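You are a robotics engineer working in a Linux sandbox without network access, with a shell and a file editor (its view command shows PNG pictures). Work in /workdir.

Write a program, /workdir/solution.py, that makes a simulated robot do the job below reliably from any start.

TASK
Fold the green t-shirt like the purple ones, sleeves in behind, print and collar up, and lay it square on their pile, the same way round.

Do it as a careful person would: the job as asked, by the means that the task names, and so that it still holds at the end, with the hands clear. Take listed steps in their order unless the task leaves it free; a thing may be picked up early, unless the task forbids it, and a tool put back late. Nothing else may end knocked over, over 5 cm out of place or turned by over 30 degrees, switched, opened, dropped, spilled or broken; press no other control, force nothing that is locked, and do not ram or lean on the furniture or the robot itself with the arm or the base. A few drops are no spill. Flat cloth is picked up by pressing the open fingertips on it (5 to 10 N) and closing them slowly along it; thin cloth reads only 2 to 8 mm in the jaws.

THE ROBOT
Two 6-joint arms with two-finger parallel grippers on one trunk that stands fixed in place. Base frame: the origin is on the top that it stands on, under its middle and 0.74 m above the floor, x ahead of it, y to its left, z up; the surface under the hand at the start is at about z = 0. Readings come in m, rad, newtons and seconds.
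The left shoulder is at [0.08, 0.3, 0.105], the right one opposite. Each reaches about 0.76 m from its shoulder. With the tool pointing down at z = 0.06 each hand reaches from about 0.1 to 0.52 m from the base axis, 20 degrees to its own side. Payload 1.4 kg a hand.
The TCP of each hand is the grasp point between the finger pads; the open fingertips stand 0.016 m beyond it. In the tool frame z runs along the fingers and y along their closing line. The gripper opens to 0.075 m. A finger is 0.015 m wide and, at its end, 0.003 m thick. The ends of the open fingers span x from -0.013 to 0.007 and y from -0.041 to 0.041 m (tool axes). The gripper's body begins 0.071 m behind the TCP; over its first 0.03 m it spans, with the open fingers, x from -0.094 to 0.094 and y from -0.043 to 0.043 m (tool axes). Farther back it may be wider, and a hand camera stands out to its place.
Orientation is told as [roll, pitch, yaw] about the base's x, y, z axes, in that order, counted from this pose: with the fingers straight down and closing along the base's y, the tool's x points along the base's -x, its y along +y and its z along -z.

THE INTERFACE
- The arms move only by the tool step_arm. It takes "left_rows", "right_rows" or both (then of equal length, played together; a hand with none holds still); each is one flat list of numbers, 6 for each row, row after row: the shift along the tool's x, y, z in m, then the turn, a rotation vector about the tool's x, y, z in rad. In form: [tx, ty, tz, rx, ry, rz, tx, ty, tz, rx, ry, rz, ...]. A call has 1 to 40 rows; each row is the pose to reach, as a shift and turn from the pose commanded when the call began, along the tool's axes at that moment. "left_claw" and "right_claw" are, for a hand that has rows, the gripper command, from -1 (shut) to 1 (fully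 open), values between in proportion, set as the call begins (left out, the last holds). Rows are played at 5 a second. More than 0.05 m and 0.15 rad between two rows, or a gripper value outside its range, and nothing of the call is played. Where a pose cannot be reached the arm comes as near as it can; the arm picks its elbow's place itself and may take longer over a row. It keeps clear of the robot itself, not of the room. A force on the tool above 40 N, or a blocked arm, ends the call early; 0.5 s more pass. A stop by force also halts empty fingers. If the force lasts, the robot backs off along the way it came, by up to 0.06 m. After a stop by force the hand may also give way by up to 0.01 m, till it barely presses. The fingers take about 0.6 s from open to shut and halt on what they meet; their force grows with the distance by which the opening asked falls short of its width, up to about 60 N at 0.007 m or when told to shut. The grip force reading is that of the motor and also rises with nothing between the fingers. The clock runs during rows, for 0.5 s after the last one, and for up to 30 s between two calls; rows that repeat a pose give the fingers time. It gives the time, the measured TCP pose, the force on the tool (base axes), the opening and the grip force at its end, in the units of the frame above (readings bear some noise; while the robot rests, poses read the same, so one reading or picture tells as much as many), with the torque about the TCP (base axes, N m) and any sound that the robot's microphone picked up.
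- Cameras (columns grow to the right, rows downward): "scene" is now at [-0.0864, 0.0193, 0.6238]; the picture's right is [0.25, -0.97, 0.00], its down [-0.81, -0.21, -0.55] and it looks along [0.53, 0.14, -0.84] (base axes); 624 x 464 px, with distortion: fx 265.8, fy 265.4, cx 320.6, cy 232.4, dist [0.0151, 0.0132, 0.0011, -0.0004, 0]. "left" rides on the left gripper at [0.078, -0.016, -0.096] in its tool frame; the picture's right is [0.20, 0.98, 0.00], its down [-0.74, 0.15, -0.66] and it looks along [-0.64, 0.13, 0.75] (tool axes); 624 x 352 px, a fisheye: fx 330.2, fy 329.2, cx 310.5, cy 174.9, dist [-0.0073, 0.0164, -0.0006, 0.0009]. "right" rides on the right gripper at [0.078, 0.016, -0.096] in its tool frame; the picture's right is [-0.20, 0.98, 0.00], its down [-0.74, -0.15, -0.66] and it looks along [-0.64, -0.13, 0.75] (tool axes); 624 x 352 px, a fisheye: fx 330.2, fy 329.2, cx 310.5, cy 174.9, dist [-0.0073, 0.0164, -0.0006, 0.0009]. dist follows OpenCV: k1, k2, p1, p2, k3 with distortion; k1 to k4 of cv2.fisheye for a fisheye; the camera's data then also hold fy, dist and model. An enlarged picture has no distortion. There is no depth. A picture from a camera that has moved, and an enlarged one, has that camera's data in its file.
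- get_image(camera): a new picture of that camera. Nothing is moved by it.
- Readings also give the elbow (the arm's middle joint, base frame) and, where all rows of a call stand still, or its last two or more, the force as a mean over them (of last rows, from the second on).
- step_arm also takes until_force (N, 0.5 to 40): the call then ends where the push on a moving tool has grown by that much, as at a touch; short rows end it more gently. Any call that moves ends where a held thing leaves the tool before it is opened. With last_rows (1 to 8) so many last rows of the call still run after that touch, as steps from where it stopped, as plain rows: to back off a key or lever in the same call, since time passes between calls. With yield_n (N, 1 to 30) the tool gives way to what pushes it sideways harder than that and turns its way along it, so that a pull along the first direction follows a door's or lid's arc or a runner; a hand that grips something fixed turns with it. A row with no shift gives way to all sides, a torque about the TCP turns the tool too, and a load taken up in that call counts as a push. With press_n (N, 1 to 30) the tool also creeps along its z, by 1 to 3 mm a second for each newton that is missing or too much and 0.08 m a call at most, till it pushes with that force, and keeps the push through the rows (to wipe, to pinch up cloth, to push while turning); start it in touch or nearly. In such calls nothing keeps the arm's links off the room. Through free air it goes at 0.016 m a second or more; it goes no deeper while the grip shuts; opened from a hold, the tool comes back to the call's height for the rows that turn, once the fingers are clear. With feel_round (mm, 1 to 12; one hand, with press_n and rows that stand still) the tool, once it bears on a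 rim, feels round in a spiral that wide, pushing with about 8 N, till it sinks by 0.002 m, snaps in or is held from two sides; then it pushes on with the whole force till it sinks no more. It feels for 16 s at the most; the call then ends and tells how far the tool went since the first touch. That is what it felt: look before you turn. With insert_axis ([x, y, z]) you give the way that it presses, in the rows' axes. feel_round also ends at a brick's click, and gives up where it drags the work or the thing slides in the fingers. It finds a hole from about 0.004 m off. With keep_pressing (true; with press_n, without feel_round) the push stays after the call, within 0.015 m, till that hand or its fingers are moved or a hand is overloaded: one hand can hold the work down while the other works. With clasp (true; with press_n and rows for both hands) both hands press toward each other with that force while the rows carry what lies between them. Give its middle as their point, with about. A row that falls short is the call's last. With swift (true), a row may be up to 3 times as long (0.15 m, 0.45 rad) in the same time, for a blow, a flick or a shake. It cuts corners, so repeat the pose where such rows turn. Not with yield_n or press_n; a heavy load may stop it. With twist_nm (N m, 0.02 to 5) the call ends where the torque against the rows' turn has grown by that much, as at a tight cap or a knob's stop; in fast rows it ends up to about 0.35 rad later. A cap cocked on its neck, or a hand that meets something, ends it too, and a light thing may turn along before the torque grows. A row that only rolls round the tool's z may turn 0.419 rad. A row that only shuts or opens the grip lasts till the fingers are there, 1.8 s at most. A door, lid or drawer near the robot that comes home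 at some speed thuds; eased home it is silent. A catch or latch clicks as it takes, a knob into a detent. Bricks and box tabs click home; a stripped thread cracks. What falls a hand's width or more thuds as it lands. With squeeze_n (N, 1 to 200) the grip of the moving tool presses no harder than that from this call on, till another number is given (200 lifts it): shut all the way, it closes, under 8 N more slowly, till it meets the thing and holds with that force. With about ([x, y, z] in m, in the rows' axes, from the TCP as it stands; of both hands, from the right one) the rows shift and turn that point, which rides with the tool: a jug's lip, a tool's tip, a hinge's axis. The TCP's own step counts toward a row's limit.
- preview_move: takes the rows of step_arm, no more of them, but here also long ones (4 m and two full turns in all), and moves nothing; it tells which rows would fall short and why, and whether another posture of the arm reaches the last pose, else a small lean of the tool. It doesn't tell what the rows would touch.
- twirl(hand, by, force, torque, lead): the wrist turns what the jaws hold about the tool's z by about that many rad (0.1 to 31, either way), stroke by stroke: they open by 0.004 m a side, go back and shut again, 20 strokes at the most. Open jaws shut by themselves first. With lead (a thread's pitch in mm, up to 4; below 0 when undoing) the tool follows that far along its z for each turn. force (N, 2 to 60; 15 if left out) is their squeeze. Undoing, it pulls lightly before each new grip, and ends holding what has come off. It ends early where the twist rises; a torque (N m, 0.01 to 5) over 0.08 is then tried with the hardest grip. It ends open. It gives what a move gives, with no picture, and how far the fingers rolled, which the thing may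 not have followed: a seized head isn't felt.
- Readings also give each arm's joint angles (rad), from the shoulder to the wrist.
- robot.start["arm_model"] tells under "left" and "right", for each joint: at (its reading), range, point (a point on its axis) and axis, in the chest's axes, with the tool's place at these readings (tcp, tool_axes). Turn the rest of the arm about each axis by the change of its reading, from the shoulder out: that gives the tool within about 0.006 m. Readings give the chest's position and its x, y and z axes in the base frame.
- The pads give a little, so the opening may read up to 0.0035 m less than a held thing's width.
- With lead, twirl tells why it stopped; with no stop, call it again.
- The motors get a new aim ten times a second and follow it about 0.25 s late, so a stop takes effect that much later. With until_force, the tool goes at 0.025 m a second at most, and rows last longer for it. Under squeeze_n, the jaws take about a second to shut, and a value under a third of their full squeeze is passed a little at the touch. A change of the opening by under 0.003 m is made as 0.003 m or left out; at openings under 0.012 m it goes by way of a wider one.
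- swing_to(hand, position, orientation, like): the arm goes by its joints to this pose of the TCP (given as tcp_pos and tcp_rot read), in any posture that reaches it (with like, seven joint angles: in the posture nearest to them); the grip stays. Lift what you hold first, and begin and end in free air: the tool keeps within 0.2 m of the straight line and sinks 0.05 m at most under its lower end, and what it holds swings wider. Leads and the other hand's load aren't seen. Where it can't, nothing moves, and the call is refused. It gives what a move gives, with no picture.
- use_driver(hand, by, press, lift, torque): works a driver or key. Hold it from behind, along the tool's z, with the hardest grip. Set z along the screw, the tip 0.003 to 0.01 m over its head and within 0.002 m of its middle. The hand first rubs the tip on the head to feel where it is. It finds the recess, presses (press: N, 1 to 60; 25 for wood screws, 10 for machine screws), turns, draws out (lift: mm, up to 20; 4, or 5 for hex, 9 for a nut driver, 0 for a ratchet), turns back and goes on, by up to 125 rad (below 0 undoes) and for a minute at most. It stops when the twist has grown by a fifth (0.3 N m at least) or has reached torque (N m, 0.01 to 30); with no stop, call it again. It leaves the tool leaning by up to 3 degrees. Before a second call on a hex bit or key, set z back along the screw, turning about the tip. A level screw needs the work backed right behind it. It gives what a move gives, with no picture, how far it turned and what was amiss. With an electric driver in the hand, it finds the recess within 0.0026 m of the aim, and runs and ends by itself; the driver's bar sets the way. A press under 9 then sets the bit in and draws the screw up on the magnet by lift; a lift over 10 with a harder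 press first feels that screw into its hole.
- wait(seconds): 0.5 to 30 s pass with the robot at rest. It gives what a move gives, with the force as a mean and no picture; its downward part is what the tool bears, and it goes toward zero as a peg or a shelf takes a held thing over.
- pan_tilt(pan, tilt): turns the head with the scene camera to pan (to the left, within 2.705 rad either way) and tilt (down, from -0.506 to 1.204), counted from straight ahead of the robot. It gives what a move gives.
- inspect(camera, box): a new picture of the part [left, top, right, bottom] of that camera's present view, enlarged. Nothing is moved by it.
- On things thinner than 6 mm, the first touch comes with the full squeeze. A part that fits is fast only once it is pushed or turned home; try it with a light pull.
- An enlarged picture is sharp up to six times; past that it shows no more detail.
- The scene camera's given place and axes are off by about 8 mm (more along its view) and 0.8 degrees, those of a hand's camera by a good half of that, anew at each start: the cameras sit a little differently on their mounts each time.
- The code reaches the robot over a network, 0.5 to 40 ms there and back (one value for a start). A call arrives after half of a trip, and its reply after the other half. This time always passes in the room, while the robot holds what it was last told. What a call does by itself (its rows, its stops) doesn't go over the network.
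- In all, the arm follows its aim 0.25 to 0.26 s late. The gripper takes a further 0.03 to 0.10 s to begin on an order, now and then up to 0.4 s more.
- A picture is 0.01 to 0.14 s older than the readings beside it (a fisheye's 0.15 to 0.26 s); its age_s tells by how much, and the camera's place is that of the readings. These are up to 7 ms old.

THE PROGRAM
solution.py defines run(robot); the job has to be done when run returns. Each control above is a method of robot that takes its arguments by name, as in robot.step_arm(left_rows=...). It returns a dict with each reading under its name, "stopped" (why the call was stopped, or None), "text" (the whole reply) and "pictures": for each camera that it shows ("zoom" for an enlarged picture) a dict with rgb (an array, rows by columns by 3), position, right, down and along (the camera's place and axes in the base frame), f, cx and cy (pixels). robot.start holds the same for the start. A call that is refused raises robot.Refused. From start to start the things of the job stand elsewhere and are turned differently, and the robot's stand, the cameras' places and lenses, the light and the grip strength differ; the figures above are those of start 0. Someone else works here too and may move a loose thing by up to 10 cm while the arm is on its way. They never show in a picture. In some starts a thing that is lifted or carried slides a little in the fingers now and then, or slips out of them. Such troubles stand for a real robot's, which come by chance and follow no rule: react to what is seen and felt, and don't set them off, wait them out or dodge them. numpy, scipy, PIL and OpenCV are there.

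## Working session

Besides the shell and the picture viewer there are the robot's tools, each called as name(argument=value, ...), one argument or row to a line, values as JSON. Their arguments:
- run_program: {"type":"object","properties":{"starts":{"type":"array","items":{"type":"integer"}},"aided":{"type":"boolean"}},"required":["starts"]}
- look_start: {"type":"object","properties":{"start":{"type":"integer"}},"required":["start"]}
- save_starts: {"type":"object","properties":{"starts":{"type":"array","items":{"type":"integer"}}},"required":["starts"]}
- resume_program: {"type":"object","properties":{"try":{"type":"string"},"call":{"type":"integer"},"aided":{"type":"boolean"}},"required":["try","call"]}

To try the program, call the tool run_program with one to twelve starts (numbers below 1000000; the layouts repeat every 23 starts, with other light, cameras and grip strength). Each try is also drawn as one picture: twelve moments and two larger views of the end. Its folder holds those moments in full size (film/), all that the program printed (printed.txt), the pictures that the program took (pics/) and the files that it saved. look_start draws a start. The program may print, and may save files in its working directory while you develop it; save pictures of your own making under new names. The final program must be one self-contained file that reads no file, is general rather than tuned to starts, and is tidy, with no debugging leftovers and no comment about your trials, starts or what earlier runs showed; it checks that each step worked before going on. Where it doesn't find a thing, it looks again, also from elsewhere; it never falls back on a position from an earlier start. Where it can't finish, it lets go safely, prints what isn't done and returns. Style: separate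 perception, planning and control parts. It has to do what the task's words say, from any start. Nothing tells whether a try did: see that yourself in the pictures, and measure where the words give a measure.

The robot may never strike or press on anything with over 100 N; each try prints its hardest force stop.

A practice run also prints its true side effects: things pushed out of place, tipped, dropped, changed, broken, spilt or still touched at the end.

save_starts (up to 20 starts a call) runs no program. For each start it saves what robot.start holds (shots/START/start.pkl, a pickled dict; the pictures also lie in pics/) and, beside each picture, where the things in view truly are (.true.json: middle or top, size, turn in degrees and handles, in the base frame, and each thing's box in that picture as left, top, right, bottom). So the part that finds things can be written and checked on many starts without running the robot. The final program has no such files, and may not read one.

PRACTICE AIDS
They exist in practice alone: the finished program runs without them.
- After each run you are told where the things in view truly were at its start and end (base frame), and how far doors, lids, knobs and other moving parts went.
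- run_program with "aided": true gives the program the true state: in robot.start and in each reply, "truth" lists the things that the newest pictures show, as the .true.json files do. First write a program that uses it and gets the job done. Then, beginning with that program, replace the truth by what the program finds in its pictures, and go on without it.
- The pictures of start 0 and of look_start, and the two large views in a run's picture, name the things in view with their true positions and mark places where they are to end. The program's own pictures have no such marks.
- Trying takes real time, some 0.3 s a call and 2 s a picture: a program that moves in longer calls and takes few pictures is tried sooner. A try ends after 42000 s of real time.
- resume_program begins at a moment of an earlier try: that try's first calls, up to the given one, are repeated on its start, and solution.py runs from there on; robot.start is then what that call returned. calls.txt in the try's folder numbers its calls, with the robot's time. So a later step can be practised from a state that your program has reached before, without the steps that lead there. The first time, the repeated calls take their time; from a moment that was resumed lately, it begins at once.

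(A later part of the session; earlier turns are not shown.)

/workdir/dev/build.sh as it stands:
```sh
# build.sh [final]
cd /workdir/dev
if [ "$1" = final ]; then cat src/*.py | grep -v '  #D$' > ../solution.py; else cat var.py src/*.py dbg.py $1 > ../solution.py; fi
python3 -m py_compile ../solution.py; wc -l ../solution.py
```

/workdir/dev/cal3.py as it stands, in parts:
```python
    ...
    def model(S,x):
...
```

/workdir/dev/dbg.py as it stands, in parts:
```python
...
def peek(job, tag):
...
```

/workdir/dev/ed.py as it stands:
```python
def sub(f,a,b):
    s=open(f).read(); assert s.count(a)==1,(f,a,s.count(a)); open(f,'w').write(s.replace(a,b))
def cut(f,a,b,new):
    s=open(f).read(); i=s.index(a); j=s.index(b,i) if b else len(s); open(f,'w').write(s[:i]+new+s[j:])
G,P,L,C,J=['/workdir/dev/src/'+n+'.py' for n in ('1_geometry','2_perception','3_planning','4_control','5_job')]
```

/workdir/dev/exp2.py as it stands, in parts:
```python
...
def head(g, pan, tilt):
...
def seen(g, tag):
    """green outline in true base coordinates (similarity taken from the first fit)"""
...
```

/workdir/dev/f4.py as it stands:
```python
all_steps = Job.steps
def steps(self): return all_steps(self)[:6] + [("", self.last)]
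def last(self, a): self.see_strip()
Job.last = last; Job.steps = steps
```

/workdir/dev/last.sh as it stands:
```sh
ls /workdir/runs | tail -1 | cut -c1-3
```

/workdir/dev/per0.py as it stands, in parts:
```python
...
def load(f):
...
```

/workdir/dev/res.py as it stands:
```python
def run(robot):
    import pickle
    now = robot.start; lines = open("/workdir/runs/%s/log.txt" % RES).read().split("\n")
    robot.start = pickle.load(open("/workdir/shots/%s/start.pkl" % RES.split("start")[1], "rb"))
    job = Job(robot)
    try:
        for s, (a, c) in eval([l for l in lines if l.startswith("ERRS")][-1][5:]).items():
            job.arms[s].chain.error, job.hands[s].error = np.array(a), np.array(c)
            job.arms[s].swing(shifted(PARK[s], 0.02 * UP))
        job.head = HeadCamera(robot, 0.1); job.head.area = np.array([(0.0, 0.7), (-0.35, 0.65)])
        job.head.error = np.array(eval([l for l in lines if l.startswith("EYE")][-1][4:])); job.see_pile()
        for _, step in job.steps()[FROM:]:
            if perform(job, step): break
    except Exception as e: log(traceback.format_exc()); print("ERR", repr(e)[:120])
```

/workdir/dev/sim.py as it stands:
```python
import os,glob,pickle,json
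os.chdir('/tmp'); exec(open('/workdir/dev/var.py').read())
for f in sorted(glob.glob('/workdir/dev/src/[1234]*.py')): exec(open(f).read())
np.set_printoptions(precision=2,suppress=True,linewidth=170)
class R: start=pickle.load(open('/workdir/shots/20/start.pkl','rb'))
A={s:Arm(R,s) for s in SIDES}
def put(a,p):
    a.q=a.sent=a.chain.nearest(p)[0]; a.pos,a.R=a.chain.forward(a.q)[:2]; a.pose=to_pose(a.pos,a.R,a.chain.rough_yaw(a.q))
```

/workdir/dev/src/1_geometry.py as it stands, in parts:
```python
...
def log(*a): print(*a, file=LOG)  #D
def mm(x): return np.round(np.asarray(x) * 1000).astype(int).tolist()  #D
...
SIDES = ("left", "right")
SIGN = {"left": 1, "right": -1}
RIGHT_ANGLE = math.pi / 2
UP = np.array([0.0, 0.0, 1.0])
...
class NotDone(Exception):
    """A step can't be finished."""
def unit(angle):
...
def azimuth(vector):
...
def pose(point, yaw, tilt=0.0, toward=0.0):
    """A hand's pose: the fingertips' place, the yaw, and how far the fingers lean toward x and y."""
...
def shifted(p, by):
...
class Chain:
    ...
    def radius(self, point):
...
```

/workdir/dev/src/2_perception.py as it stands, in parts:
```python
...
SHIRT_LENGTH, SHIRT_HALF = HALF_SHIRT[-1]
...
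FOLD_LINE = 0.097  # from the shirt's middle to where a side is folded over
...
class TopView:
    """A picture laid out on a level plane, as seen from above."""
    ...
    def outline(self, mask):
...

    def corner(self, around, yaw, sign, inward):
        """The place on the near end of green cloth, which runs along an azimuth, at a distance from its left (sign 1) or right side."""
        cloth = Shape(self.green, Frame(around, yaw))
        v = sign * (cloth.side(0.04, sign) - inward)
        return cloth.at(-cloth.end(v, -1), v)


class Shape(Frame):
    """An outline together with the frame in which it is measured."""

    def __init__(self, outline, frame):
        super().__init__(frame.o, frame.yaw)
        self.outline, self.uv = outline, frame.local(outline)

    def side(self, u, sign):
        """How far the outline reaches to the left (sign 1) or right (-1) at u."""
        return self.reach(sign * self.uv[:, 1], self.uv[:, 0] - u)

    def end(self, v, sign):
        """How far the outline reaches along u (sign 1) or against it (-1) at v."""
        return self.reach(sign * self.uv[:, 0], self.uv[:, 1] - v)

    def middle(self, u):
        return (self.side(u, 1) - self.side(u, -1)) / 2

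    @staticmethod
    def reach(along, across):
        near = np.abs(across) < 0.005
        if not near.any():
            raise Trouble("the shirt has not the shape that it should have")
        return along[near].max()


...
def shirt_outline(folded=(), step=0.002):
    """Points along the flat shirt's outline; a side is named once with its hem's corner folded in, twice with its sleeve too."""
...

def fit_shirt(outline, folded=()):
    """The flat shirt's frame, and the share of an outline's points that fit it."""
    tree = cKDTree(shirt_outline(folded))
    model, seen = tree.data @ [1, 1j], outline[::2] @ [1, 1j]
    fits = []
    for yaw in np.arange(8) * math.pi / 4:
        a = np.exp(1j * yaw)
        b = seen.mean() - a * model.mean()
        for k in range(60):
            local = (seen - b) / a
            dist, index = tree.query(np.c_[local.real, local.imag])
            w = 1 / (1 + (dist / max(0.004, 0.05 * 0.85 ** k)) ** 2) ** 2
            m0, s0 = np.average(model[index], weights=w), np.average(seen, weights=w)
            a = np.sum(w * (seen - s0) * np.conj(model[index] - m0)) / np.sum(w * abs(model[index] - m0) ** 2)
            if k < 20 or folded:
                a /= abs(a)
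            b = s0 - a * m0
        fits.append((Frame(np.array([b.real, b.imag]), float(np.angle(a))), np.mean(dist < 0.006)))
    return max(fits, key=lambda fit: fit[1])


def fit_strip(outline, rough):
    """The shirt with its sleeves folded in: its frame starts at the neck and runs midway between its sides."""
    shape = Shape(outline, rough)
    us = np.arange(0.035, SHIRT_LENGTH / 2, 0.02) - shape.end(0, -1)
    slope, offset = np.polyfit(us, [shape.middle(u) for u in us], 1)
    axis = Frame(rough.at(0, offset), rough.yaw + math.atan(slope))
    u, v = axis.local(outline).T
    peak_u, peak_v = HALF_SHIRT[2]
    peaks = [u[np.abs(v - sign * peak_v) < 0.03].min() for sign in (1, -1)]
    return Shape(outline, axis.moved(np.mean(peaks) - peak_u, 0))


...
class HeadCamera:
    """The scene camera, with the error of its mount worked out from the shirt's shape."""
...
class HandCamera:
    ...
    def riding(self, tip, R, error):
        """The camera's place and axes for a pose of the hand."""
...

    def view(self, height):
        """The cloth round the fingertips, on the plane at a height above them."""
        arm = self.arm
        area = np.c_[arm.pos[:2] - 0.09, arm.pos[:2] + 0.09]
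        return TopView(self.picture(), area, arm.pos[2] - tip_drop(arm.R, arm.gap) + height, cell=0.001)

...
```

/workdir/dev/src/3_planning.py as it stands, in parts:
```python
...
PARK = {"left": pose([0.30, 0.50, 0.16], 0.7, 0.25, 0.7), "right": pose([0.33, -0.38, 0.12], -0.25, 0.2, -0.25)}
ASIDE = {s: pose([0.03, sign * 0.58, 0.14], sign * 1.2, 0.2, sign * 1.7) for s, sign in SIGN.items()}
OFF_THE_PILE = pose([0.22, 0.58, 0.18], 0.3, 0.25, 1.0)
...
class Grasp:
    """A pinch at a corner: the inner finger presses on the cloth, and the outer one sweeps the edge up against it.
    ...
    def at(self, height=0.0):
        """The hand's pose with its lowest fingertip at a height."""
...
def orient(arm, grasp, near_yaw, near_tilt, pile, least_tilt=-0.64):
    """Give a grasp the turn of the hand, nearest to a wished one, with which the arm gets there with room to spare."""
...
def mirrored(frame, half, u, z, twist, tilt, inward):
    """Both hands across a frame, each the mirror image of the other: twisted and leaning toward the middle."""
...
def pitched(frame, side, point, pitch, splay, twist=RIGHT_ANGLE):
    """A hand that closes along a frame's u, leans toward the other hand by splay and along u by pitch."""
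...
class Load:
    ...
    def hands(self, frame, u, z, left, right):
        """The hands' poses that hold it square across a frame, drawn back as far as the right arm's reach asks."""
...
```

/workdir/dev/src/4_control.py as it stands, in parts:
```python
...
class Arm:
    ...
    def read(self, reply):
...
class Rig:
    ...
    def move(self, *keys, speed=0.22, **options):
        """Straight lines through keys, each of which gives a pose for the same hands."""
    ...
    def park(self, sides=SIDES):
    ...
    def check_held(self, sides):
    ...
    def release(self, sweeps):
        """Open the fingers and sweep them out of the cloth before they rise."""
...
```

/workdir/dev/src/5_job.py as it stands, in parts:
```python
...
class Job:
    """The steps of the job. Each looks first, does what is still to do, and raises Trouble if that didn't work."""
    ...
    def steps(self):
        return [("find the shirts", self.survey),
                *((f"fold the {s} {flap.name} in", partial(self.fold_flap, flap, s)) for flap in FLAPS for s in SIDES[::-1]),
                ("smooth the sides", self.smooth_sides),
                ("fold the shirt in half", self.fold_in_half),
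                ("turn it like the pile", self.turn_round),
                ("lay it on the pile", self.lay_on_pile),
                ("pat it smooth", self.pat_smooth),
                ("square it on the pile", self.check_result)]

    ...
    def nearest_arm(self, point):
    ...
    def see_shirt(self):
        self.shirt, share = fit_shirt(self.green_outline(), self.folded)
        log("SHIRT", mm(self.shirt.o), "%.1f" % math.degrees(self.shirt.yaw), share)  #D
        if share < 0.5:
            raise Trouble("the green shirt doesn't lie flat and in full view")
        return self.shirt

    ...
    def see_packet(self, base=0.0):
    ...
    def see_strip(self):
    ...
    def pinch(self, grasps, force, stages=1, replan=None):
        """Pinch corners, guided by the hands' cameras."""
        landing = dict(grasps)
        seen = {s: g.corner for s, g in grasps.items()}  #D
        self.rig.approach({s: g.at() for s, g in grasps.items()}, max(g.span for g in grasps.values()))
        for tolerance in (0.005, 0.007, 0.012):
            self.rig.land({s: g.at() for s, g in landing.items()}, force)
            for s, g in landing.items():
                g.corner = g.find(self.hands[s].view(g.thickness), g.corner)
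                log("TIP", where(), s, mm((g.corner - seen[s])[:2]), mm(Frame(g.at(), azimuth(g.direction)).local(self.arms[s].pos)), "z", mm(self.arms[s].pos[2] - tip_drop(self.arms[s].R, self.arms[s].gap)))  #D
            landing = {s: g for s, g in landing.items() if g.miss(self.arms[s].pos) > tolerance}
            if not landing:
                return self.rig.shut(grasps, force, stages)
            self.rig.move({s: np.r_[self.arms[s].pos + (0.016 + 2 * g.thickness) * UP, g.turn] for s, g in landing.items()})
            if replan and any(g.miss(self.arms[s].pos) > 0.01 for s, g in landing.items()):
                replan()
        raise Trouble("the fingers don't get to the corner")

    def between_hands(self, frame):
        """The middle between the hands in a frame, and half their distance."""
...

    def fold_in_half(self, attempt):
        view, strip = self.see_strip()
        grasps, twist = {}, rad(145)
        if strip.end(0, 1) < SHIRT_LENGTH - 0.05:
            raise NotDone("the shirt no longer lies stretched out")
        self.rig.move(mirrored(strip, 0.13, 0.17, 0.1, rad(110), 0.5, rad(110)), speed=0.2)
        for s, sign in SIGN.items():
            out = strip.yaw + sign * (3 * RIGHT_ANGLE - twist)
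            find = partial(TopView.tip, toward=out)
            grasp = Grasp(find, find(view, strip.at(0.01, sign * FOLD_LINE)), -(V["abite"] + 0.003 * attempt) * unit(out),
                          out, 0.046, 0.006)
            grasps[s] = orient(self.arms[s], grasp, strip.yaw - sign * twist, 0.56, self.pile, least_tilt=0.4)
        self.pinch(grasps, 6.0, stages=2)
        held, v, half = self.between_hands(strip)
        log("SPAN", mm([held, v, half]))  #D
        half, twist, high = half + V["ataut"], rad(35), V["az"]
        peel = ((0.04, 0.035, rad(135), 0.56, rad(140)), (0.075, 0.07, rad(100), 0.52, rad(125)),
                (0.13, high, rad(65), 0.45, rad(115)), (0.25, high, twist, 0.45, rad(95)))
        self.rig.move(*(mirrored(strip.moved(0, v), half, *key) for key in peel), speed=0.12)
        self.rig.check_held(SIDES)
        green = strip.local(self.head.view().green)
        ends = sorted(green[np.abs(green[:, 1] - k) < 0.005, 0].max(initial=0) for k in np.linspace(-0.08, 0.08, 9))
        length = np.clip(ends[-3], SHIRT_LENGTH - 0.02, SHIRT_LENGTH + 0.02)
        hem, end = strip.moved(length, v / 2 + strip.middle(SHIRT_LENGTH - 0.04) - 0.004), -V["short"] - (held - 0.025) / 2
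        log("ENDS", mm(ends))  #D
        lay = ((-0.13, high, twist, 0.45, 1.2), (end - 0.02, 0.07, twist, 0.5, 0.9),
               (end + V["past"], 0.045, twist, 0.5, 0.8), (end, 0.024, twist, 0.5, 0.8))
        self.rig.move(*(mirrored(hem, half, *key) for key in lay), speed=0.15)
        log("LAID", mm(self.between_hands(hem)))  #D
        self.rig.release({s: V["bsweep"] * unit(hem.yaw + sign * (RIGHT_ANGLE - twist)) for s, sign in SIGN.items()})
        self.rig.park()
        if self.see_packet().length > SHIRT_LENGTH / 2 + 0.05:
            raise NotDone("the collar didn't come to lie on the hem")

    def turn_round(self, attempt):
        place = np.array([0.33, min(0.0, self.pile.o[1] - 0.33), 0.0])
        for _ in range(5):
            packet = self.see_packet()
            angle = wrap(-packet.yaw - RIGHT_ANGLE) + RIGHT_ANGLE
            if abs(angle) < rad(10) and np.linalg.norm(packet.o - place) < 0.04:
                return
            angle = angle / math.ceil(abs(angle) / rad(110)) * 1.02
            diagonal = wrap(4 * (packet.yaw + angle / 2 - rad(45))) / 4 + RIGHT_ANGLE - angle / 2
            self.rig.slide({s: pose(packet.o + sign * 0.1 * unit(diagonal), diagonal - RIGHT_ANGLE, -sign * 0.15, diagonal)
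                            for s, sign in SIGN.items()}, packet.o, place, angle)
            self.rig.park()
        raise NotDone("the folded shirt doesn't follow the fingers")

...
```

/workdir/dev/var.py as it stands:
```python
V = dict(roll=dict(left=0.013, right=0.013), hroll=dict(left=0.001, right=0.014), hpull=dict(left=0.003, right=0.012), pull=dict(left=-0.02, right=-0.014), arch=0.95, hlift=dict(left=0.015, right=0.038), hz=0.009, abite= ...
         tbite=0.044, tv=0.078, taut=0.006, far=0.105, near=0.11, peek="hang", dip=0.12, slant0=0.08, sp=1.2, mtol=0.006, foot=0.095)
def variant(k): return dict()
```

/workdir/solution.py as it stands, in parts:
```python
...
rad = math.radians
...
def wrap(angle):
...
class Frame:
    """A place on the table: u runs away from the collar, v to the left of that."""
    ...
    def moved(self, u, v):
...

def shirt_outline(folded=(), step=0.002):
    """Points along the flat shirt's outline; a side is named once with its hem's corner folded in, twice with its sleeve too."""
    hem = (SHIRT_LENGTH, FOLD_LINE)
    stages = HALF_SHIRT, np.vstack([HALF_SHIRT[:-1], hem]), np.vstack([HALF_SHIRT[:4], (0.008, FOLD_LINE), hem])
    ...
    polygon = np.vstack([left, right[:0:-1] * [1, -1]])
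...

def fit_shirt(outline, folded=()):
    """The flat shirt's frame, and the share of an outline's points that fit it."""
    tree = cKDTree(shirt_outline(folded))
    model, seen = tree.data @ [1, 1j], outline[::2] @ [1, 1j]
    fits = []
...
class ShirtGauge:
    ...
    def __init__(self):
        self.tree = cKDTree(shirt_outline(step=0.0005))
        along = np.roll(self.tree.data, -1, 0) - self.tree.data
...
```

run_program(
  starts=[1022,1045],
  aided=true,
)

```text
start 1022: the program ran to its end; ended at 36 s after 52 calls; force stops 0; side effects: none; picture: runs/057_start1022/film.png
truly, at the start (base frame, m): green t-shirt middle [0.361, -0.329, 0.002], its own corners (two of the hem, then the upper outer ends) [[0.568, -0.088, 0.002], [0.658, -0.442, 0.003], [0.306, -0.626, 0.003], [0.171, -0.094, 0.003]], the middle of its top edge [0.144, -0.384, 0.002], 100% lying open; folded purple t-shirt middle [0.367, 0.058, 0.031], turned 113.0 degrees; folded purple t-shirt middle [0.364, 0.05, 0.01], turned 110.0 degrees
truly, at the end (base frame, m): green t-shirt middle [0.361, -0.329, 0.002], its own corners (two of the hem, then the upper outer ends) [[0.568, -0.088, 0.002], [0.658, -0.442, 0.003], [0.306, -0.626, 0.003], [0.171, -0.094, 0.003]], the middle of its top edge [0.144, -0.384, 0.002], 100% lying open
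Not done: find the shirts; fold the right hem corner in; fold the left hem corner in; fold the right sleeve in; fold the left sleeve in; smooth the sides;  (the green shirt doesn't lie flat and in full view).

start 1045: the program ran to its end; ended at 36 s after 52 calls; force stops 0; side effects: none; picture: runs/057_start1045/film.png
truly, at the start (base frame, m): green t-shirt middle [0.361, -0.329, 0.002], its own corners (two of the hem, then the upper outer ends) [[0.568, -0.088, 0.002], [0.658, -0.442, 0.003], [0.306, -0.626, 0.003], [0.171, -0.094, 0.003]], the middle of its top edge [0.144, -0.384, 0.002], 100% lying open; folded purple t-shirt middle [0.367, 0.058, 0.031], turned 113.0 degrees; folded purple t-shirt middle [0.364, 0.05, 0.01], turned 110.0 degrees
truly, at the end (base frame, m): green t-shirt middle [0.361, -0.329, 0.002], its own corners (two of the hem, then the upper outer ends) [[0.568, -0.088, 0.002], [0.658, -0.442, 0.003], [0.306, -0.626, 0.003], [0.171, -0.094, 0.003]], the middle of its top edge [0.144, -0.384, 0.002], 100% lying open
Not done: find the shirts; fold the right hem corner in; fold the left hem corner in; fold the right sleeve in; fold the left sleeve in; smooth the sides;  (the green shirt doesn't lie flat and in full view).
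```

```bash
cd /workdir/runs/057_start1022; grep -v "^  \|^LOOK\|^V" log.txt | cut -c1-120 | head; ls pics/*.png | head -12 | tr '\n' ' '; python3 -c "
import cv2,glob,numpy as np
z=sorted(glob.glob('pics/*zoom.png')); s=sorted(glob.glob('pics/*scene.png'))
I=[cv2.imread(f) for f in (s[2],z[1])]
cv2.imwrite('/workdir/pics/m.png',np.hstack([cv2.resize(c,(c.shape[1]*420//c.shape[0],420)) for c in I]))"
```

```text
SHIRT [141, -344, 0] 8.5 0.35472370766488415
FAIL 0 Trouble("the green shirt doesn't lie flat and in full view")
SHIRT [142, -344, 0] 8.7 0.34759358288770054
FAIL 1 Trouble("the green shirt doesn't lie flat and in full view")
SHIRT [142, -345, 0] 8.7 0.35650623885918004
FAIL 2 Trouble("the green shirt doesn't lie flat and in full view")
SHIRT [141, -342, 0] 8.5 0.3464285714285714
FAIL 3 Trouble("the green shirt doesn't lie flat and in full view")
pics/000_left.png pics/000_right.png pics/000_scene.png pics/004_scene.png pics/005_zoom.png pics/008_scene.png pics/009_zoom.png pics/018_scene.png pics/019_zoom.png pics/022_scene.png pics/023_zoom.png pics/032_scene.png 
```

View /workdir/pics/m.png

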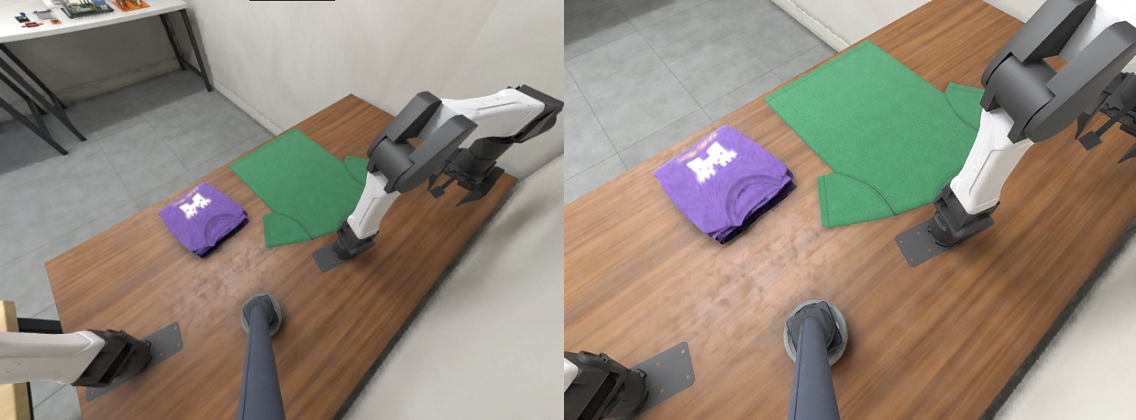

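```bash
cd /workdir/dev && python3 - <<'E'
from ed import *
sub(L,'pose([0.03, sign * 0.58, 0.14], sign * 1.2, 0.2, sign * 1.7)','pose([0.0, sign * 0.74, 0.1], sign * 1.2)')
E
bash build.sh f4.py
```

```text
1275 ../solution.py
```

run_program(
  starts=[1022,1045],
  aided=true,
)

```text
start 1022: the program ran to its end; ended at 37 s after 52 calls; force stops 0; side effects: none; picture: runs/058_start1022/film.png
truly, at the start (base frame, m): green t-shirt middle [0.361, -0.329, 0.002], its own corners (two of the hem, then the upper outer ends) [[0.568, -0.088, 0.002], [0.658, -0.442, 0.003], [0.306, -0.626, 0.003], [0.171, -0.094, 0.003]], the middle of its top edge [0.144, -0.384, 0.002], 100% lying open; folded purple t-shirt middle [0.367, 0.058, 0.031], turned 113.0 degrees; folded purple t-shirt middle [0.364, 0.05, 0.01], turned 110.0 degrees
truly, at the end (base frame, m): green t-shirt middle [0.361, -0.329, 0.002], its own corners (two of the hem, then the upper outer ends) [[0.568, -0.088, 0.002], [0.658, -0.442, 0.003], [0.306, -0.626, 0.003], [0.171, -0.094, 0.003]], the middle of its top edge [0.144, -0.384, 0.002], 100% lying open
Not done: find the shirts; fold the right hem corner in; fold the left hem corner in; fold the right sleeve in; fold the left sleeve in; smooth the sides;  (the green shirt doesn't lie flat and in full view).

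start 1045: the program ran to its end; ended at 36 s after 52 calls; force stops 0; side effects: none; picture: runs/058_start1045/film.png
truly, at the start (base frame, m): green t-shirt middle [0.361, -0.329, 0.002], its own corners (two of the hem, then the upper outer ends) [[0.568, -0.088, 0.002], [0.658, -0.442, 0.003], [0.306, -0.626, 0.003], [0.171, -0.094, 0.003]], the middle of its top edge [0.144, -0.384, 0.002], 100% lying open; folded purple t-shirt middle [0.367, 0.058, 0.031], turned 113.0 degrees; folded purple t-shirt middle [0.364, 0.05, 0.01], turned 110.0 degrees
truly, at the end (base frame, m): green t-shirt middle [0.361, -0.329, 0.002], its own corners (two of the hem, then the upper outer ends) [[0.568, -0.088, 0.002], [0.658, -0.442, 0.003], [0.306, -0.626, 0.003], [0.171, -0.094, 0.003]], the middle of its top edge [0.144, -0.384, 0.002], 100% lying open
Not done: find the shirts; fold the right hem corner in; fold the left hem corner in; fold the right sleeve in; fold the left sleeve in; smooth the sides;  (the green shirt doesn't lie flat and in full view).
```

```bash
cd /workdir/dev; R=$(bash last.sh); for s in 1022 1045; do grep -v "^  \|^LOOK\|^V\|^WRIST\|^ERRS\|^EYE\|^BOX" ../runs/${R}_start$s/log.txt | cut -c1-130 | head -42; done
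```

```text
SHIRT [140, -343, 0] 8.4 0.45789473684210524
FAIL 0 Trouble("the green shirt doesn't lie flat and in full view")
SHIRT [141, -345, 0] 8.7 0.4632867132867133
FAIL 1 Trouble("the green shirt doesn't lie flat and in full view")
SHIRT [140, -344, 0] 8.5 0.45884413309982486
FAIL 2 Trouble("the green shirt doesn't lie flat and in full view")
SHIRT [141, -345, 0] 8.5 0.45104895104895104
FAIL 3 Trouble("the green shirt doesn't lie flat and in full view")
SHIRT [137, -346, 0] 8.8 0.48625429553264604
FAIL 0 Trouble("the green shirt doesn't lie flat and in full view")
SHIRT [137, -347, 0] 8.9 0.4965635738831615
FAIL 1 Trouble("the green shirt doesn't lie flat and in full view")
SHIRT [136, -346, 0] 8.8 0.48713550600343053
FAIL 2 Trouble("the green shirt doesn't lie flat and in full view")
SHIRT [137, -347, 0] 8.9 0.4982876712328767
FAIL 3 Trouble("the green shirt doesn't lie flat and in full view")
```

```bash
cd /workdir/dev; cat per0.py | head -20; python3 - <<'E'
exec(open('/workdir/dev/sim.py').read())
import sys; sys.path.insert(0,'/workdir/dev'); from per0 import load
f=sorted(glob.glob('/workdir/runs/058_start1022/pics/*zoom.png'))[1]; pic=load(f)
v=TopView(pic,((0.0,0.75),(-0.75,0.05)),cell=0.0018); im=np.ascontiguousarray(v.rgb[...,::-1].astype('u1'))
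fr,sh=fit_shirt(v.outline(v.masks['green']))
def dot(p,c,r=0): cv2.circle(im,(int((p[1]+0.75)/0.0018),int(p[0]/0.0018)),r,c,-1)
for u,w in shirt_outline(step=0.005): dot(fr.at(u,w),(0,0,255))
for p in [[0.568, -0.088], [0.658, -0.442], [0.306, -0.626], [0.171, -0.094],[0.144,-0.384]]: dot(p,(255,0,0),3)
im=im[::-1,::-1]; c=cv2.imread(f)
cv2.imwrite('/workdir/pics/m.png',np.hstack([im,cv2.resize(c,(c.shape[1]*im.shape[0]//c.shape[0],im.shape[0]))]))
E
```

```text
import cv2, numpy as np, pickle, json
def project(pic, P):
    d = P - pic['position']
    x, y, z = d @ pic['right'], d @ pic['down'], d @ pic['along']
    z = np.maximum(z, 1e-3)
    x, y = x / z, y / z
    if pic.get('model') == 'radial':
        k1, k2, p1, p2, k3 = pic['dist']; r2 = x * x + y * y
        s = 1 + k1 * r2 + k2 * r2 ** 2 + k3 * r2 ** 3
        x, y = x * s + 2 * p1 * x * y + p2 * (r2 + 2 * x * x), y * s + p1 * (r2 + 2 * y * y) + 2 * p2 * x * y
    elif pic.get('model') == 'fisheye':
        r = np.hypot(x, y) + 1e-9; t = np.arctan(r); k = pic['dist']
        s = t * (1 + k[0] * t**2 + k[1] * t**4 + k[2] * t**6 + k[3] * t**8) / r
        x, y = x * s, y * s
    return np.stack([pic['cx'] + pic['f'] * x, pic['cy'] + pic.get('fy', pic['f']) * y], -1)
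def top(pic, z=0.002, x0=0.7, x1=-0.05, y0=0.6, y1=-0.45, res=0.001):
    X, Y = np.meshgrid(np.arange(x0, x1, -res), np.arange(y0, y1, -res), indexing='ij')
    uv = project(pic, np.stack([X, Y, np.full_like(X, z)], -1)).astype(np.float32)
    return cv2.remap(pic['rgb'], uv[..., 0], uv[..., 1], cv2.INTER_CUBIC)
def load(f):
```

View /workdir/pics/m.png

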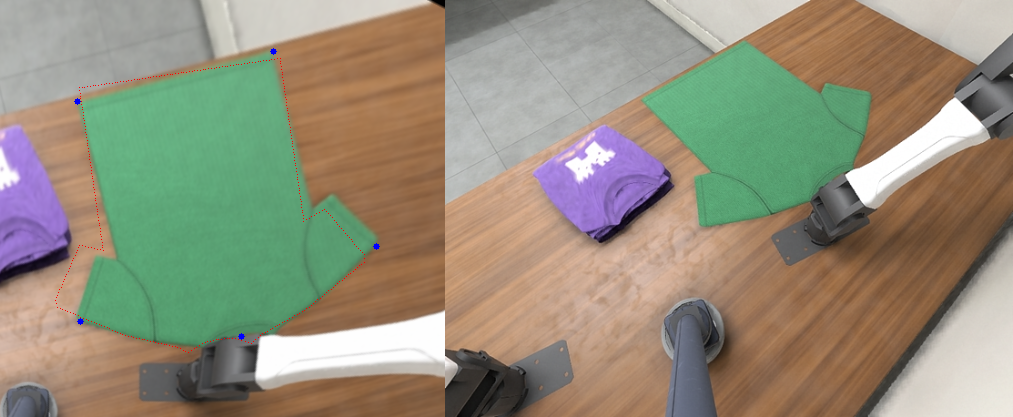

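```bash
cd /workdir/dev; python3 - <<'E'
from ed import *
sub(P,'''    fits = []
    for yaw in np.arange(8) * math.pi / 4:
        a = np.exp(1j * yaw)
        b = seen.mean() - a * model.mean()
        for k in range(60):
            local = (seen - b) / a
            dist, index = tree.query(np.c_[local.real, local.imag])
''','''
    def match(a, b):
        local = (seen - b) / a
        return tree.query(np.c_[local.real, local.imag])

    fits, guesses = [], [(a, seen.mean() - a * model.mean()) for a in np.exp(1j * np.radians(np.arange(0, 360, 4)))]
    for a, b in sorted(guesses, key=lambda guess: match(*guess)[0].mean())[:8]:
        for k in range(60):
            dist, index = match(a, b)
''')
E
python3 - <<'E'
exec(open('/workdir/dev/sim.py').read())
import sys; sys.path.insert(0,'/workdir/dev'); from per0 import load
new=fit_shirt
s=open('/workdir/dev/old/src055/2_perception.py').read(); exec(s[s.index('def fit_shirt'):s.index('def fit_strip')])
f=sorted(glob.glob('/workdir/runs/058_start1022/pics/*zoom.png'))[1]; pic=load(f)
v=TopView(pic,((0.0,0.75),(-0.75,0.05))); fr,sh=new(v.outline(v.masks['green'])); print(fr.o,math.degrees(fr.yaw),sh)
for d in sorted(glob.glob('/workdir/runs/05[15]_*')):
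    if '1022' in d: continue
    fs=sorted(glob.glob(d+'/pics/*zoom.png')); tags=[l[5:].split(' own')[0].strip() for l in open(d+'/log.txt') if l.startswith('LOOK')]
    m=[f for f,t in zip(fs,tags) if t=='fold_flap'][::2]; out=[]
    for f,fo in zip(m,([],['right'],['right','left'],['right','left','right'])):
        v=TopView(load(f),((0.0,0.7),(-0.4,0.4))); o=v.outline(v.masks['green']); a,sa=new(o,fo); b,sb=fit_shirt(o,fo)
        out.append('%d/%.1f/%.2f/%.2f'%(mm(np.linalg.norm(a.o-b.o)),math.degrees(a.yaw-b.yaw),sa,sb))
    print(d[-4:],*out)
E
bash build.sh f4.py
```

```text
[ 0.15 -0.38  0.  ] 14.643572668607959 0.9824868651488616
1015 0/-0.0/1.00/1.00 2/-0.3/0.95/0.95 9/-1.2/0.92/0.77 2/-0.4/0.94/0.93
1016 0/0.0/1.00/1.00 0/0.0/0.96/0.96 0/0.0/0.98/0.98 0/0.0/0.98/0.98
1018 0/-0.0/1.00/1.00 2/-0.2/0.61/0.61 3/-0.5/0.56/0.54 2/0.0/0.59/0.57
1019 0/-0.1/1.00/1.00 3/-0.4/0.94/0.91 3/-0.5/0.92/0.91 0/0.0/0.93/0.93
1020 0/0.0/1.00/1.00 1/-0.1/0.92/0.90 1/-0.3/0.93/0.92 2/-0.6/0.80/0.72
1021 0/-0.1/1.00/1.00 1/-0.2/0.85/0.84 0/0.0/0.62/0.62 2/-1.2/0.67/0.63
1023 0/0.0/1.00/1.00 6/1.0/0.56/0.52 0/2.8/0.56/0.49 6/0.0/0.69/0.65
1024 0/0.0/1.00/1.00 0/0.0/0.99/0.99 2/-0.3/0.95/0.93 0/-0.0/0.89/0.89
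1025 0/-0.0/1.00/1.00 0/0.0/0.76/0.76 3/0.7/0.74/0.73 1/-0.2/0.67/0.65
1026 0/-0.0/1.00/1.00 2/0.3/0.68/0.67 0/0.0/0.75/0.75 0/0.0/0.82/0.82
1027 0/0.0/1.00/1.00 0/-0.1/0.82/0.80 0/-0.0/0.83/0.83 0/-0.1/0.93/0.92
1028 0/-0.0/1.00/1.00 4/0.8/0.94/0.92 5/-0.9/0.68/0.62 0/0.0/0.61/0.60
1277 ../solution.py
```

run_program(
  starts=[1022,1045],
  aided=true,
)

```text
start 1022: the program ran to its end; ended at 273 s after 213 calls; force stops 0; side effects: none; picture: runs/059_start1022/film.png
truly, at the start (base frame, m): green t-shirt middle [0.361, -0.329, 0.002], its own corners (two of the hem, then the upper outer ends) [[0.568, -0.088, 0.002], [0.658, -0.442, 0.003], [0.306, -0.626, 0.003], [0.171, -0.094, 0.003]], the middle of its top edge [0.144, -0.384, 0.002], 100% lying open; folded purple t-shirt middle [0.367, 0.058, 0.031], turned 113.0 degrees; folded purple t-shirt middle [0.364, 0.05, 0.01], turned 110.0 degrees
truly, at the end (base frame, m): green t-shirt middle [0.369, -0.331, 0.008], its own corners (two of the hem, then the upper outer ends) [[0.564, -0.25, 0.014], [0.591, -0.314, 0.023], [0.232, -0.303, 0.011], [0.252, -0.424, 0.019]], the middle of its top edge [0.161, -0.386, 0.002], 48% lying open
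The green shirt lies folded on the pile.

start 1045: the program ran to its end; ended at 172 s after 151 calls; force stops 0; side effects: none; picture: runs/059_start1045/film.png
truly, at the start (base frame, m): green t-shirt middle [0.361, -0.329, 0.002], its own corners (two of the hem, then the upper outer ends) [[0.568, -0.088, 0.002], [0.658, -0.442, 0.003], [0.306, -0.626, 0.003], [0.171, -0.094, 0.003]], the middle of its top edge [0.144, -0.384, 0.002], 100% lying open; folded purple t-shirt middle [0.367, 0.058, 0.031], turned 113.0 degrees; folded purple t-shirt middle [0.364, 0.05, 0.01], turned 110.0 degrees
truly, at the end (base frame, m): green t-shirt middle [0.368, -0.331, 0.002], its own corners (two of the hem, then the upper outer ends) [[0.572, -0.089, 0.002], [0.664, -0.441, 0.002], [0.312, -0.628, 0.002], [0.175, -0.097, 0.002]], the middle of its top edge [0.151, -0.388, 0.002], 100% lying open
Not done: fold the right hem corner in; fold the left hem corner in; fold the right sleeve in; fold the left sleeve in; smooth the sides;  (the cloth's corner doesn't show).
```

```bash
cd /workdir/dev; R=$(bash last.sh); for s in 1022; do grep -v "^  \|^LOOK\|^V\|^WRIST\|^ERRS\|^EYE\|^BOX" ../runs/${R}_start$s/log.txt | cut -c1-130 | head -42; done
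```

```text
SHIRT [148, -384, 0] 14.7 0.9825479930191972
CAL [0, 0, 6, -3, -3, 0, 3, -9, 2] 0.26
SHIRT [152, -388, 0] 14.0 0.9845094664371773
CAL [7, 1, -1, 42, -8, 12, 10, -4, 0, 0, 5, 3, -7, 2, -1] 0.46
CAL [-11, -1, 0, -16, -14, 61, 8, -4, 0, -4, 4, 2, -8, 8, 7] 0.51
SHIRT [153, -392, 0] 14.8 0.9810344827586207
FAIL 0 Trouble('the green shirt was moved while the hands looked at it')
SHIRT [148, -385, 0] 14.7 0.9807692307692307
CAL [0, 0, 6, -3, -3, 0, 3, -9, 2] 0.37
SHIRT [153, -392, 0] 14.7 0.9810671256454389
CAL [0, 1, 0, 41, -8, 20, 5, -6, 0, 0, 5, 2, -7, 1, -1] 0.50
CAL [-1, 0, 0, -19, -16, 59, 8, -5, 1, -4, 5, 3, -10, 5, 4] 0.55
SHIRT [153, -392, 0] 14.8 0.9810344827586207
SHIRT [153, -392, 0] 14.7
orient right [649, -440, 8] yaw 30 skew 0.00 tilt 0.80
TIP fold_flap right [19, 7] [-5, -21] z -2
orient right [666, -434, 8] yaw 22 skew -0.13 tilt 0.80
FAIL 0 Trouble("the cloth's corner doesn't show")
SHIRT [153, -392, 0] 14.7
orient right [646, -435, 8] yaw 30 skew 0.00 tilt 0.80
FAIL 1 Trouble("the cloth's corner doesn't show")
SHIRT [155, -393, 0] 14.9
orient right [644, -432, 8] yaw 30 skew 0.00 tilt 0.72
TIP fold_flap right [6, 2] [-2, -7] z 0
PINCH fold_flap [0.0029] moved [8]
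HELD right [484, -177] [-41, -35]
LAIDF [-21, 32] 9
SHIRT [160, -395, 0] 14.4
orient right [570, -115, 5] yaw -1 skew 0.00 tilt 0.40
TIP fold_flap right [1, 1] [-3, 8] z 1
PINCH fold_flap [0.0022] moved [9]
HELD left [480, 175] [-47, 54]
LAIDF [-43, -56] 2
SHIRT [163, -395, 0] 14.0
orient right [348, -616, 2] yaw 14 skew 0.00 tilt -0.08
TIP fold_flap right [-3, -2] [-1, 2] z 1
PINCH fold_flap [0.0022] moved [9]
HELD right [118, -269] [-370, -146]
LAIDF [-373, 153] -2
SHIRT [166, -401, 0] 15.0
orient right [201, -110, 2] yaw 15 skew 0.00 tilt -0.08
TIP fold_flap right [-1, 1] [-3, 1] z 3
```

```bash
cd /workdir/dev; grep -v "^  \|^LOOK\|^V\|^WRIST\|^ERRS\|^EYE\|^BOX" ../runs/059_start1022/log.txt | cut -c1-130 | tail -n +43 | grep -v "^STRIP s"; python3 - <<'E'
from ed import *
cut(P,'    tree = cKDTree(shirt_outline(folded))\n','def fit_strip','''    tree, seen = cKDTree(shirt_outline(folded)), outline[::2]

    def frame(x):
        return Frame(x, wrap(x[2])).moved(*-tree.data.mean(axis=0))

    def misfit(x):
        return tree.query(frame(x).local(seen))[0]

    x = min((np.r_[seen.mean(axis=0), rad(yaw)] for yaw in range(0, 360, 3)), key=lambda guess: misfit(guess).mean())
    for scale in (0.02, 0.003):
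        x = least_squares(misfit, x, loss="cauchy", f_scale=scale).x
    return frame(x), np.mean(misfit(x) < 0.01)


''')
sub(P,'def shirt_outline(folded=(), step=0.002):','def shirt_outline(folded=(), step=0.0005):')
sub(P,'shirt_outline(step=0.0005))','shirt_outline())')
E
python3 - <<'E'
exec(open('/workdir/dev/sim.py').read())
import sys; sys.path.insert(0,'/workdir/dev'); from per0 import load
new=fit_shirt
s=open('/workdir/runs/059_start1022/solution.py').read(); exec(s[s.index('def fit_shirt'):s.index('def fit_strip')].replace('< 0.006','< 0.01').replace('(folded))','(folded,0.002))'))
for d in sorted(glob.glob('/workdir/runs/05[15]_*')):
    if '1022' in d: continue
    fs=sorted(glob.glob(d+'/pics/*zoom.png')); tags=[l[5:].split(' own')[0].strip() for l in open(d+'/log.txt') if l.startswith('LOOK')]
    m=[f for f,t in zip(fs,tags) if t=='fold_flap'][::2]; out=[]
    for f,fo in zip(m,([],['right'],['right','left'],['right','left','right'])):
        v=TopView(load(f),((0.0,0.7),(-0.4,0.4))); o=v.outline(v.masks['green']); a,sa=new(o,fo); b,sb=fit_shirt(o,fo)
        out.append('%d/%.1f/%d'%(mm(np.linalg.norm(a.o-b.o)),math.degrees(a.yaw-b.yaw),100*(sa-sb)))
    print(d[-4:],*out)
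sh=[]
for d in sorted(glob.glob('/workdir/runs/0[345]*_*')):
    fs=sorted(glob.glob(d+'/pics/005_zoom.png'))
    if fs and d[-4:] not in ('1022','1045'):
        v=TopView(load(fs[0]),((0.0,0.7),(-0.4,0.4))); sh.append((round(float(new(v.outline(v.masks['green']))[1]),2),d[14:]))
print(len(sh),sorted(sh)[:16])
E
python3 tv.py 2 0.006 0.06,0.7,-0.6,-0.05 0.75 059/1022:smooth_sides#0 059/1022:last
```

```text
PINCH fold_flap [0.0038] moved [9]
HELD left [104, 282] [-376, 144]
LAIDF [-400, -136] -1
BULGE left [242, 96]
BULGE right [467, 96]
STRIP last [(103, 102), (98, 100), (94, 96), (96, 91), (91, 89), (82, 92), (73, 96)]
1015 2/0.2/0 1/0.1/0 0/-0.1/0 0/-0.2/0
1016 0/-0.0/0 1/0.1/0 0/-0.1/0 0/-0.1/0
1018 1/-0.1/-16 1/0.1/2 2/-0.5/0 9/-4.5/-2
1019 1/-0.1/0 1/0.2/0 1/0.1/0 0/0.0/0
1020 2/-0.0/0 1/0.0/0 0/-0.0/0 2/0.3/0
1021 0/-0.0/0 0/0.1/0 3/-0.8/0 1/1.0/-11
1023 4/-0.4/0 6/-1.6/0 8/-1.3/-4 5/-0.3/-1
1024 2/0.0/0 0/0.0/0 0/-0.0/0 1/0.1/0
1025 5/-0.4/-19 0/0.1/0 4/0.8/-5 3/-0.7/-2
1026 1/-0.2/0 1/0.0/2 2/-0.4/0 1/0.1/0
1027 1/0.1/0 1/0.1/0 1/0.1/0 0/0.0/0
1028 2/-0.0/0 3/-0.7/0 4/0.4/3 2/1.4/0
84 [(0.59, '043_start1005'), (0.59, '048_start1005'), (0.6, '032_start37'), (0.66, '036_start32'), (0.66, '038_start32'), (0.66, '041_start32'), (0.67, '032_start32'), (0.67, '033_start32'), (0.67, '034_start32'), (0.67, '035_start32'), (0.67, '039_start32'), (0.67, '040_start32'), (0.67, '042_start32'), (0.75, '038_start46'), (0.81, '055_start1025'), (0.83, '049_start1018')]
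```

View /workdir/pics/m.png

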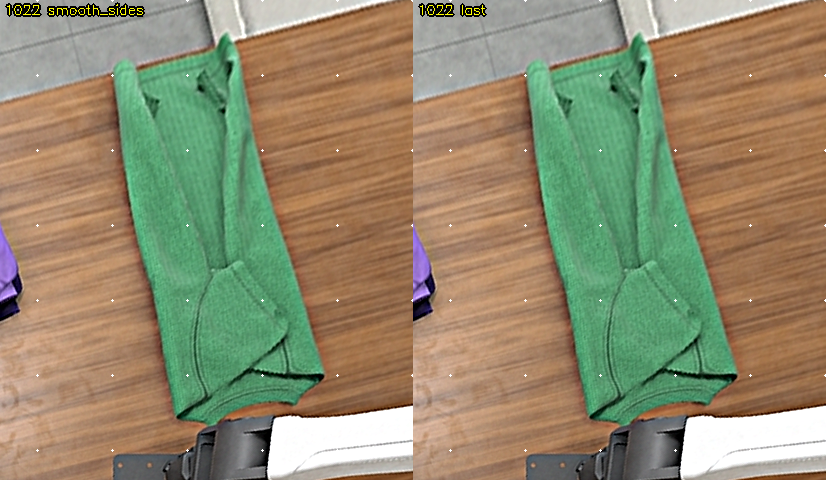

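```bash
cd /workdir/dev; python3 - <<'E'
from ed import *
sub(P,'for scale in (0.02, 0.003):','for scale in (0.02, 0.005):')
sub(P,'np.mean(misfit(x) < 0.01)','np.mean(misfit(x) < 0.015)')
sub(J,'if share < 0.5:','if share < 0.6:')
sub(P,'''    def view(self, height):''','''    def too_low(self):
        """Whether the hand leans so far that its camera sees the table edge-on."""
        return self.riding(self.arm.pos, self.arm.R, self.error)[0][2] < 0.05

    def view(self, height):''')
sub(J,'''                g.corner = g.find(self.hands[s].view(g.thickness), g.corner)
''','''                if not self.hands[s].too_low():
                    g.corner = g.find(self.hands[s].view(g.thickness), g.corner)
                else: log("LOW", s)  #D
''')
cut(J,'    def fold_in_half(','    def turn_round','''    def fold_in_half(self, attempt):
        view, strip = self.see_strip()
        if strip.end(0, 1) < SHIRT_LENGTH - 0.05:
            raise NotDone("the shirt no longer lies stretched out")
        if self.nearest_arm(strip.o).chain.radius(strip.o) > 0.2:
            self.fold_by_shoulders(view, strip, attempt)
        else:
            self.fold_by_neck(view, strip, attempt)
        self.rig.park()
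        if self.see_packet().length > SHIRT_LENGTH / 2 + 0.05:
            raise NotDone("the collar didn't come to lie on the hem")

    def fold_by_shoulders(self, view, strip, attempt):
        grasps, twist = {}, rad(145)
        self.rig.move(mirrored(strip, 0.13, 0.17, 0.1, rad(110), 0.5, rad(110)), speed=0.2)
        for s, sign in SIGN.items():
            out = strip.yaw + sign * (3 * RIGHT_ANGLE - twist)
            find = partial(TopView.tip, toward=out)
            grasp = Grasp(find, find(view, strip.at(0.01, sign * FOLD_LINE)), -(V["abite"] + 0.003 * attempt) * unit(out),
                          out, 0.046, 0.006)
            grasps[s] = orient(self.arms[s], grasp, strip.yaw - sign * twist, 0.56, self.pile, least_tilt=0.4)
        self.pinch(grasps, 6.0, stages=2)
        held, v, half = self.between_hands(strip)
        log("SPAN", mm([held, v, half]))  #D
        half, twist, high = half + V["ataut"], rad(35), V["az"]
        peel = ((0.04, 0.035, rad(135), 0.56, rad(140)), (0.075, 0.07, rad(100), 0.52, rad(125)),
                (0.13, high, rad(65), 0.45, rad(115)), (0.25, high, twist, 0.45, rad(95)))
        self.rig.move(*(mirrored(strip.moved(0, v), half, *key) for key in peel), speed=0.12)
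        self.rig.check_held(SIDES)
        hem, end = self.see_hem(strip).moved(0, v / 2 - 0.004), -V["short"] - (held - 0.025) / 2
        lay = ((-0.13, high, twist, 0.45, 1.2), (end - 0.02, 0.07, twist, 0.5, 0.9),
               (end + V["past"], 0.045, twist, 0.5, 0.8), (end, 0.024, twist, 0.5, 0.8))
        self.rig.move(*(mirrored(hem, half, *key) for key in lay), speed=0.15)
        log("LAID", mm(self.between_hands(hem)))  #D
        self.rig.release({s: V["bsweep"] * unit(hem.yaw + sign * (RIGHT_ANGLE - twist)) for s, sign in SIGN.items()})

    def fold_by_neck(self, view, strip, attempt):
        """Where an arm's foot leaves no room for two hands, one pinches the neck together with the crossed sleeves."""
        arm, bite = self.nearest_arm(strip.o), V["nbite"] + 0.003 * attempt
        side, find = arm.side, partial(TopView.end, yaw=strip.yaw)
        grasp = Grasp(find, find(view, strip.o), bite * strip.u, strip.yaw + math.pi, bite + 0.012, 0.003)
        self.pinch({side: orient(arm, grasp, strip.yaw + SIGN[side] * RIGHT_ANGLE, 0.0, self.pile)}, 7.0, stages=3)

        def key(frame, u, z, pitch):
            return {side: pitched(frame, side, frame.at(u, 0, z), pitch, 0.0, -RIGHT_ANGLE)}

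        self.rig.move(*(key(strip, *k) for k in V["npeel"]), speed=0.12)
        self.rig.check_held([side])
        hem = self.see_hem(strip)
        for k in V["nlay"]:
            self.rig.move(key(hem, *k), speed=0.12)
            peek(self, "hang")  #D
        self.rig.release({side: V["nsweep"] * hem.u})

    def see_hem(self, strip):
        green = strip.local(self.head.view().green)
        ends = sorted(green[np.abs(green[:, 1] - k) < 0.005, 0].max(initial=0) for k in np.linspace(-0.08, 0.08, 9))
        log("ENDS", mm(ends))  #D
        return strip.moved(np.clip(ends[-3], SHIRT_LENGTH - 0.02, SHIRT_LENGTH + 0.02), strip.middle(SHIRT_LENGTH - 0.04))

''')
cut(P,'    def corner(self, around','class Shape','''    def end(self, around, yaw):
        """The place, in line with a given one, on the near end of green cloth that runs along an azimuth."""
        cloth = Shape(self.green, Frame(around, yaw))
        return cloth.at(-cloth.end(0.0, -1), 0.0)

    def corner(self, around, yaw, sign, inward):
        """The place on that end at a distance from the cloth's left (sign 1) or right side."""
        cloth = Shape(self.green, Frame(around, yaw))
        return self.end(cloth.at(0.0, sign * (cloth.side(0.04, sign) - inward)), yaw)


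''')
sub('/workdir/dev/var.py','foot=0.095','foot=0.095,\n nbite=0.048, npeel=((0.055,0.035,0.1),(0.09,0.08,0.0),(0.14,0.12,-0.2),(0.25,0.13,-0.3)), nlay=((-0.13,0.13,-0.2),(-0.05,0.08,0.0),(-0.025,0.05,0.1),(-0.04,0.024,0.05)), nsweep=0.05')
sub('/workdir/dev/res.py','''        for s, (a, c) in''','''        ten = int(RES.split("start")[1]) % 23 == 10
        if ten: job.rig.parks["right"] = ASIDE["right"]
        S = [l for l in lines if l.startswith("SHIRT")][-1]; job.shirt = Frame(np.array(eval(S[6:S.index("]") + 1])) / 1000, rad(float(S[S.index("]") + 1:].split()[0])))
        for s, (a, c) in''')
sub('/workdir/dev/res.py','shifted(PARK[s], 0.02 * UP)','shifted(job.rig.parks[s], 0.02 * UP)')
sub('/workdir/dev/res.py','HeadCamera(robot, 0.1); job.head.area = np.array([(0.0, 0.7), (-0.35, 0.65)])','HeadCamera(robot, -0.45 if ten else 0.1); job.head.area = np.array([(0.03, 0.76), (-0.73, 0.3)] if ten else [(0.0, 0.7), (-0.35, 0.65)])')
E
cat > x4.py <<'E'
RES, FROM = "059_start1022", 6
all_steps = Job.steps
Job.steps = lambda self: all_steps(self)[:7]
E
bash build.sh "res.py x4.py"
```

```text
1323 ../solution.py
```

resume_program(
  try="059_start1022",
  call=213,
  aided=true,
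)

```text
start 1022: the program ran to its end; ended at 306 s after 30 calls; force stops 0; side effects: none; picture: runs/060_start1022/film.png
truly, at the start (base frame, m): green t-shirt middle [0.361, -0.329, 0.002], its own corners (two of the hem, then the upper outer ends) [[0.568, -0.088, 0.002], [0.658, -0.442, 0.003], [0.306, -0.626, 0.003], [0.171, -0.094, 0.003]], the middle of its top edge [0.144, -0.384, 0.002], 100% lying open; folded purple t-shirt middle [0.367, 0.058, 0.031], turned 113.0 degrees; folded purple t-shirt middle [0.364, 0.05, 0.01], turned 110.0 degrees
truly, at the end (base frame, m): green t-shirt middle [0.514, -0.302, 0.017], its own corners (two of the hem, then the upper outer ends) [[0.565, -0.252, 0.008], [0.596, -0.311, 0.008], [0.55, -0.242, 0.024], [0.598, -0.345, 0.01]], the middle of its top edge [0.603, -0.289, 0.033], 24% lying open
```

```bash
cd /workdir/dev; R=$(bash last.sh); grep -v "^  \|^LOOK\|^V\|^WRIST\|^ERRS\|^EYE" ../runs/${R}_start1022/log.txt | cut -c1-130; python3 fin.py 3 330 "$R#-6,-5,-4,-3,-2,-1"
```

```text
BOX purple [370, 53] yaw 20.8 [232, 200] out 6 logo [52, -5]
STRIP fold_in_half [(104, 103), (99, 100), (94, 96), (96, 91), (92, 89), (84, 91), (74, 96)]
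orient right [186, -389, 2] yaw -76 skew 0.00 tilt -0.00
TIP fold_in_half right [-2, 0] [1, -2] z 2
PINCH fold_in_half [0.003] moved [26]
ENDS [474, 475, 476, 476, 476, 477, 481, 491, 491]
BOX green [524, -303] yaw -165.0 [209, 195] out 20 logo [42, 9]
```

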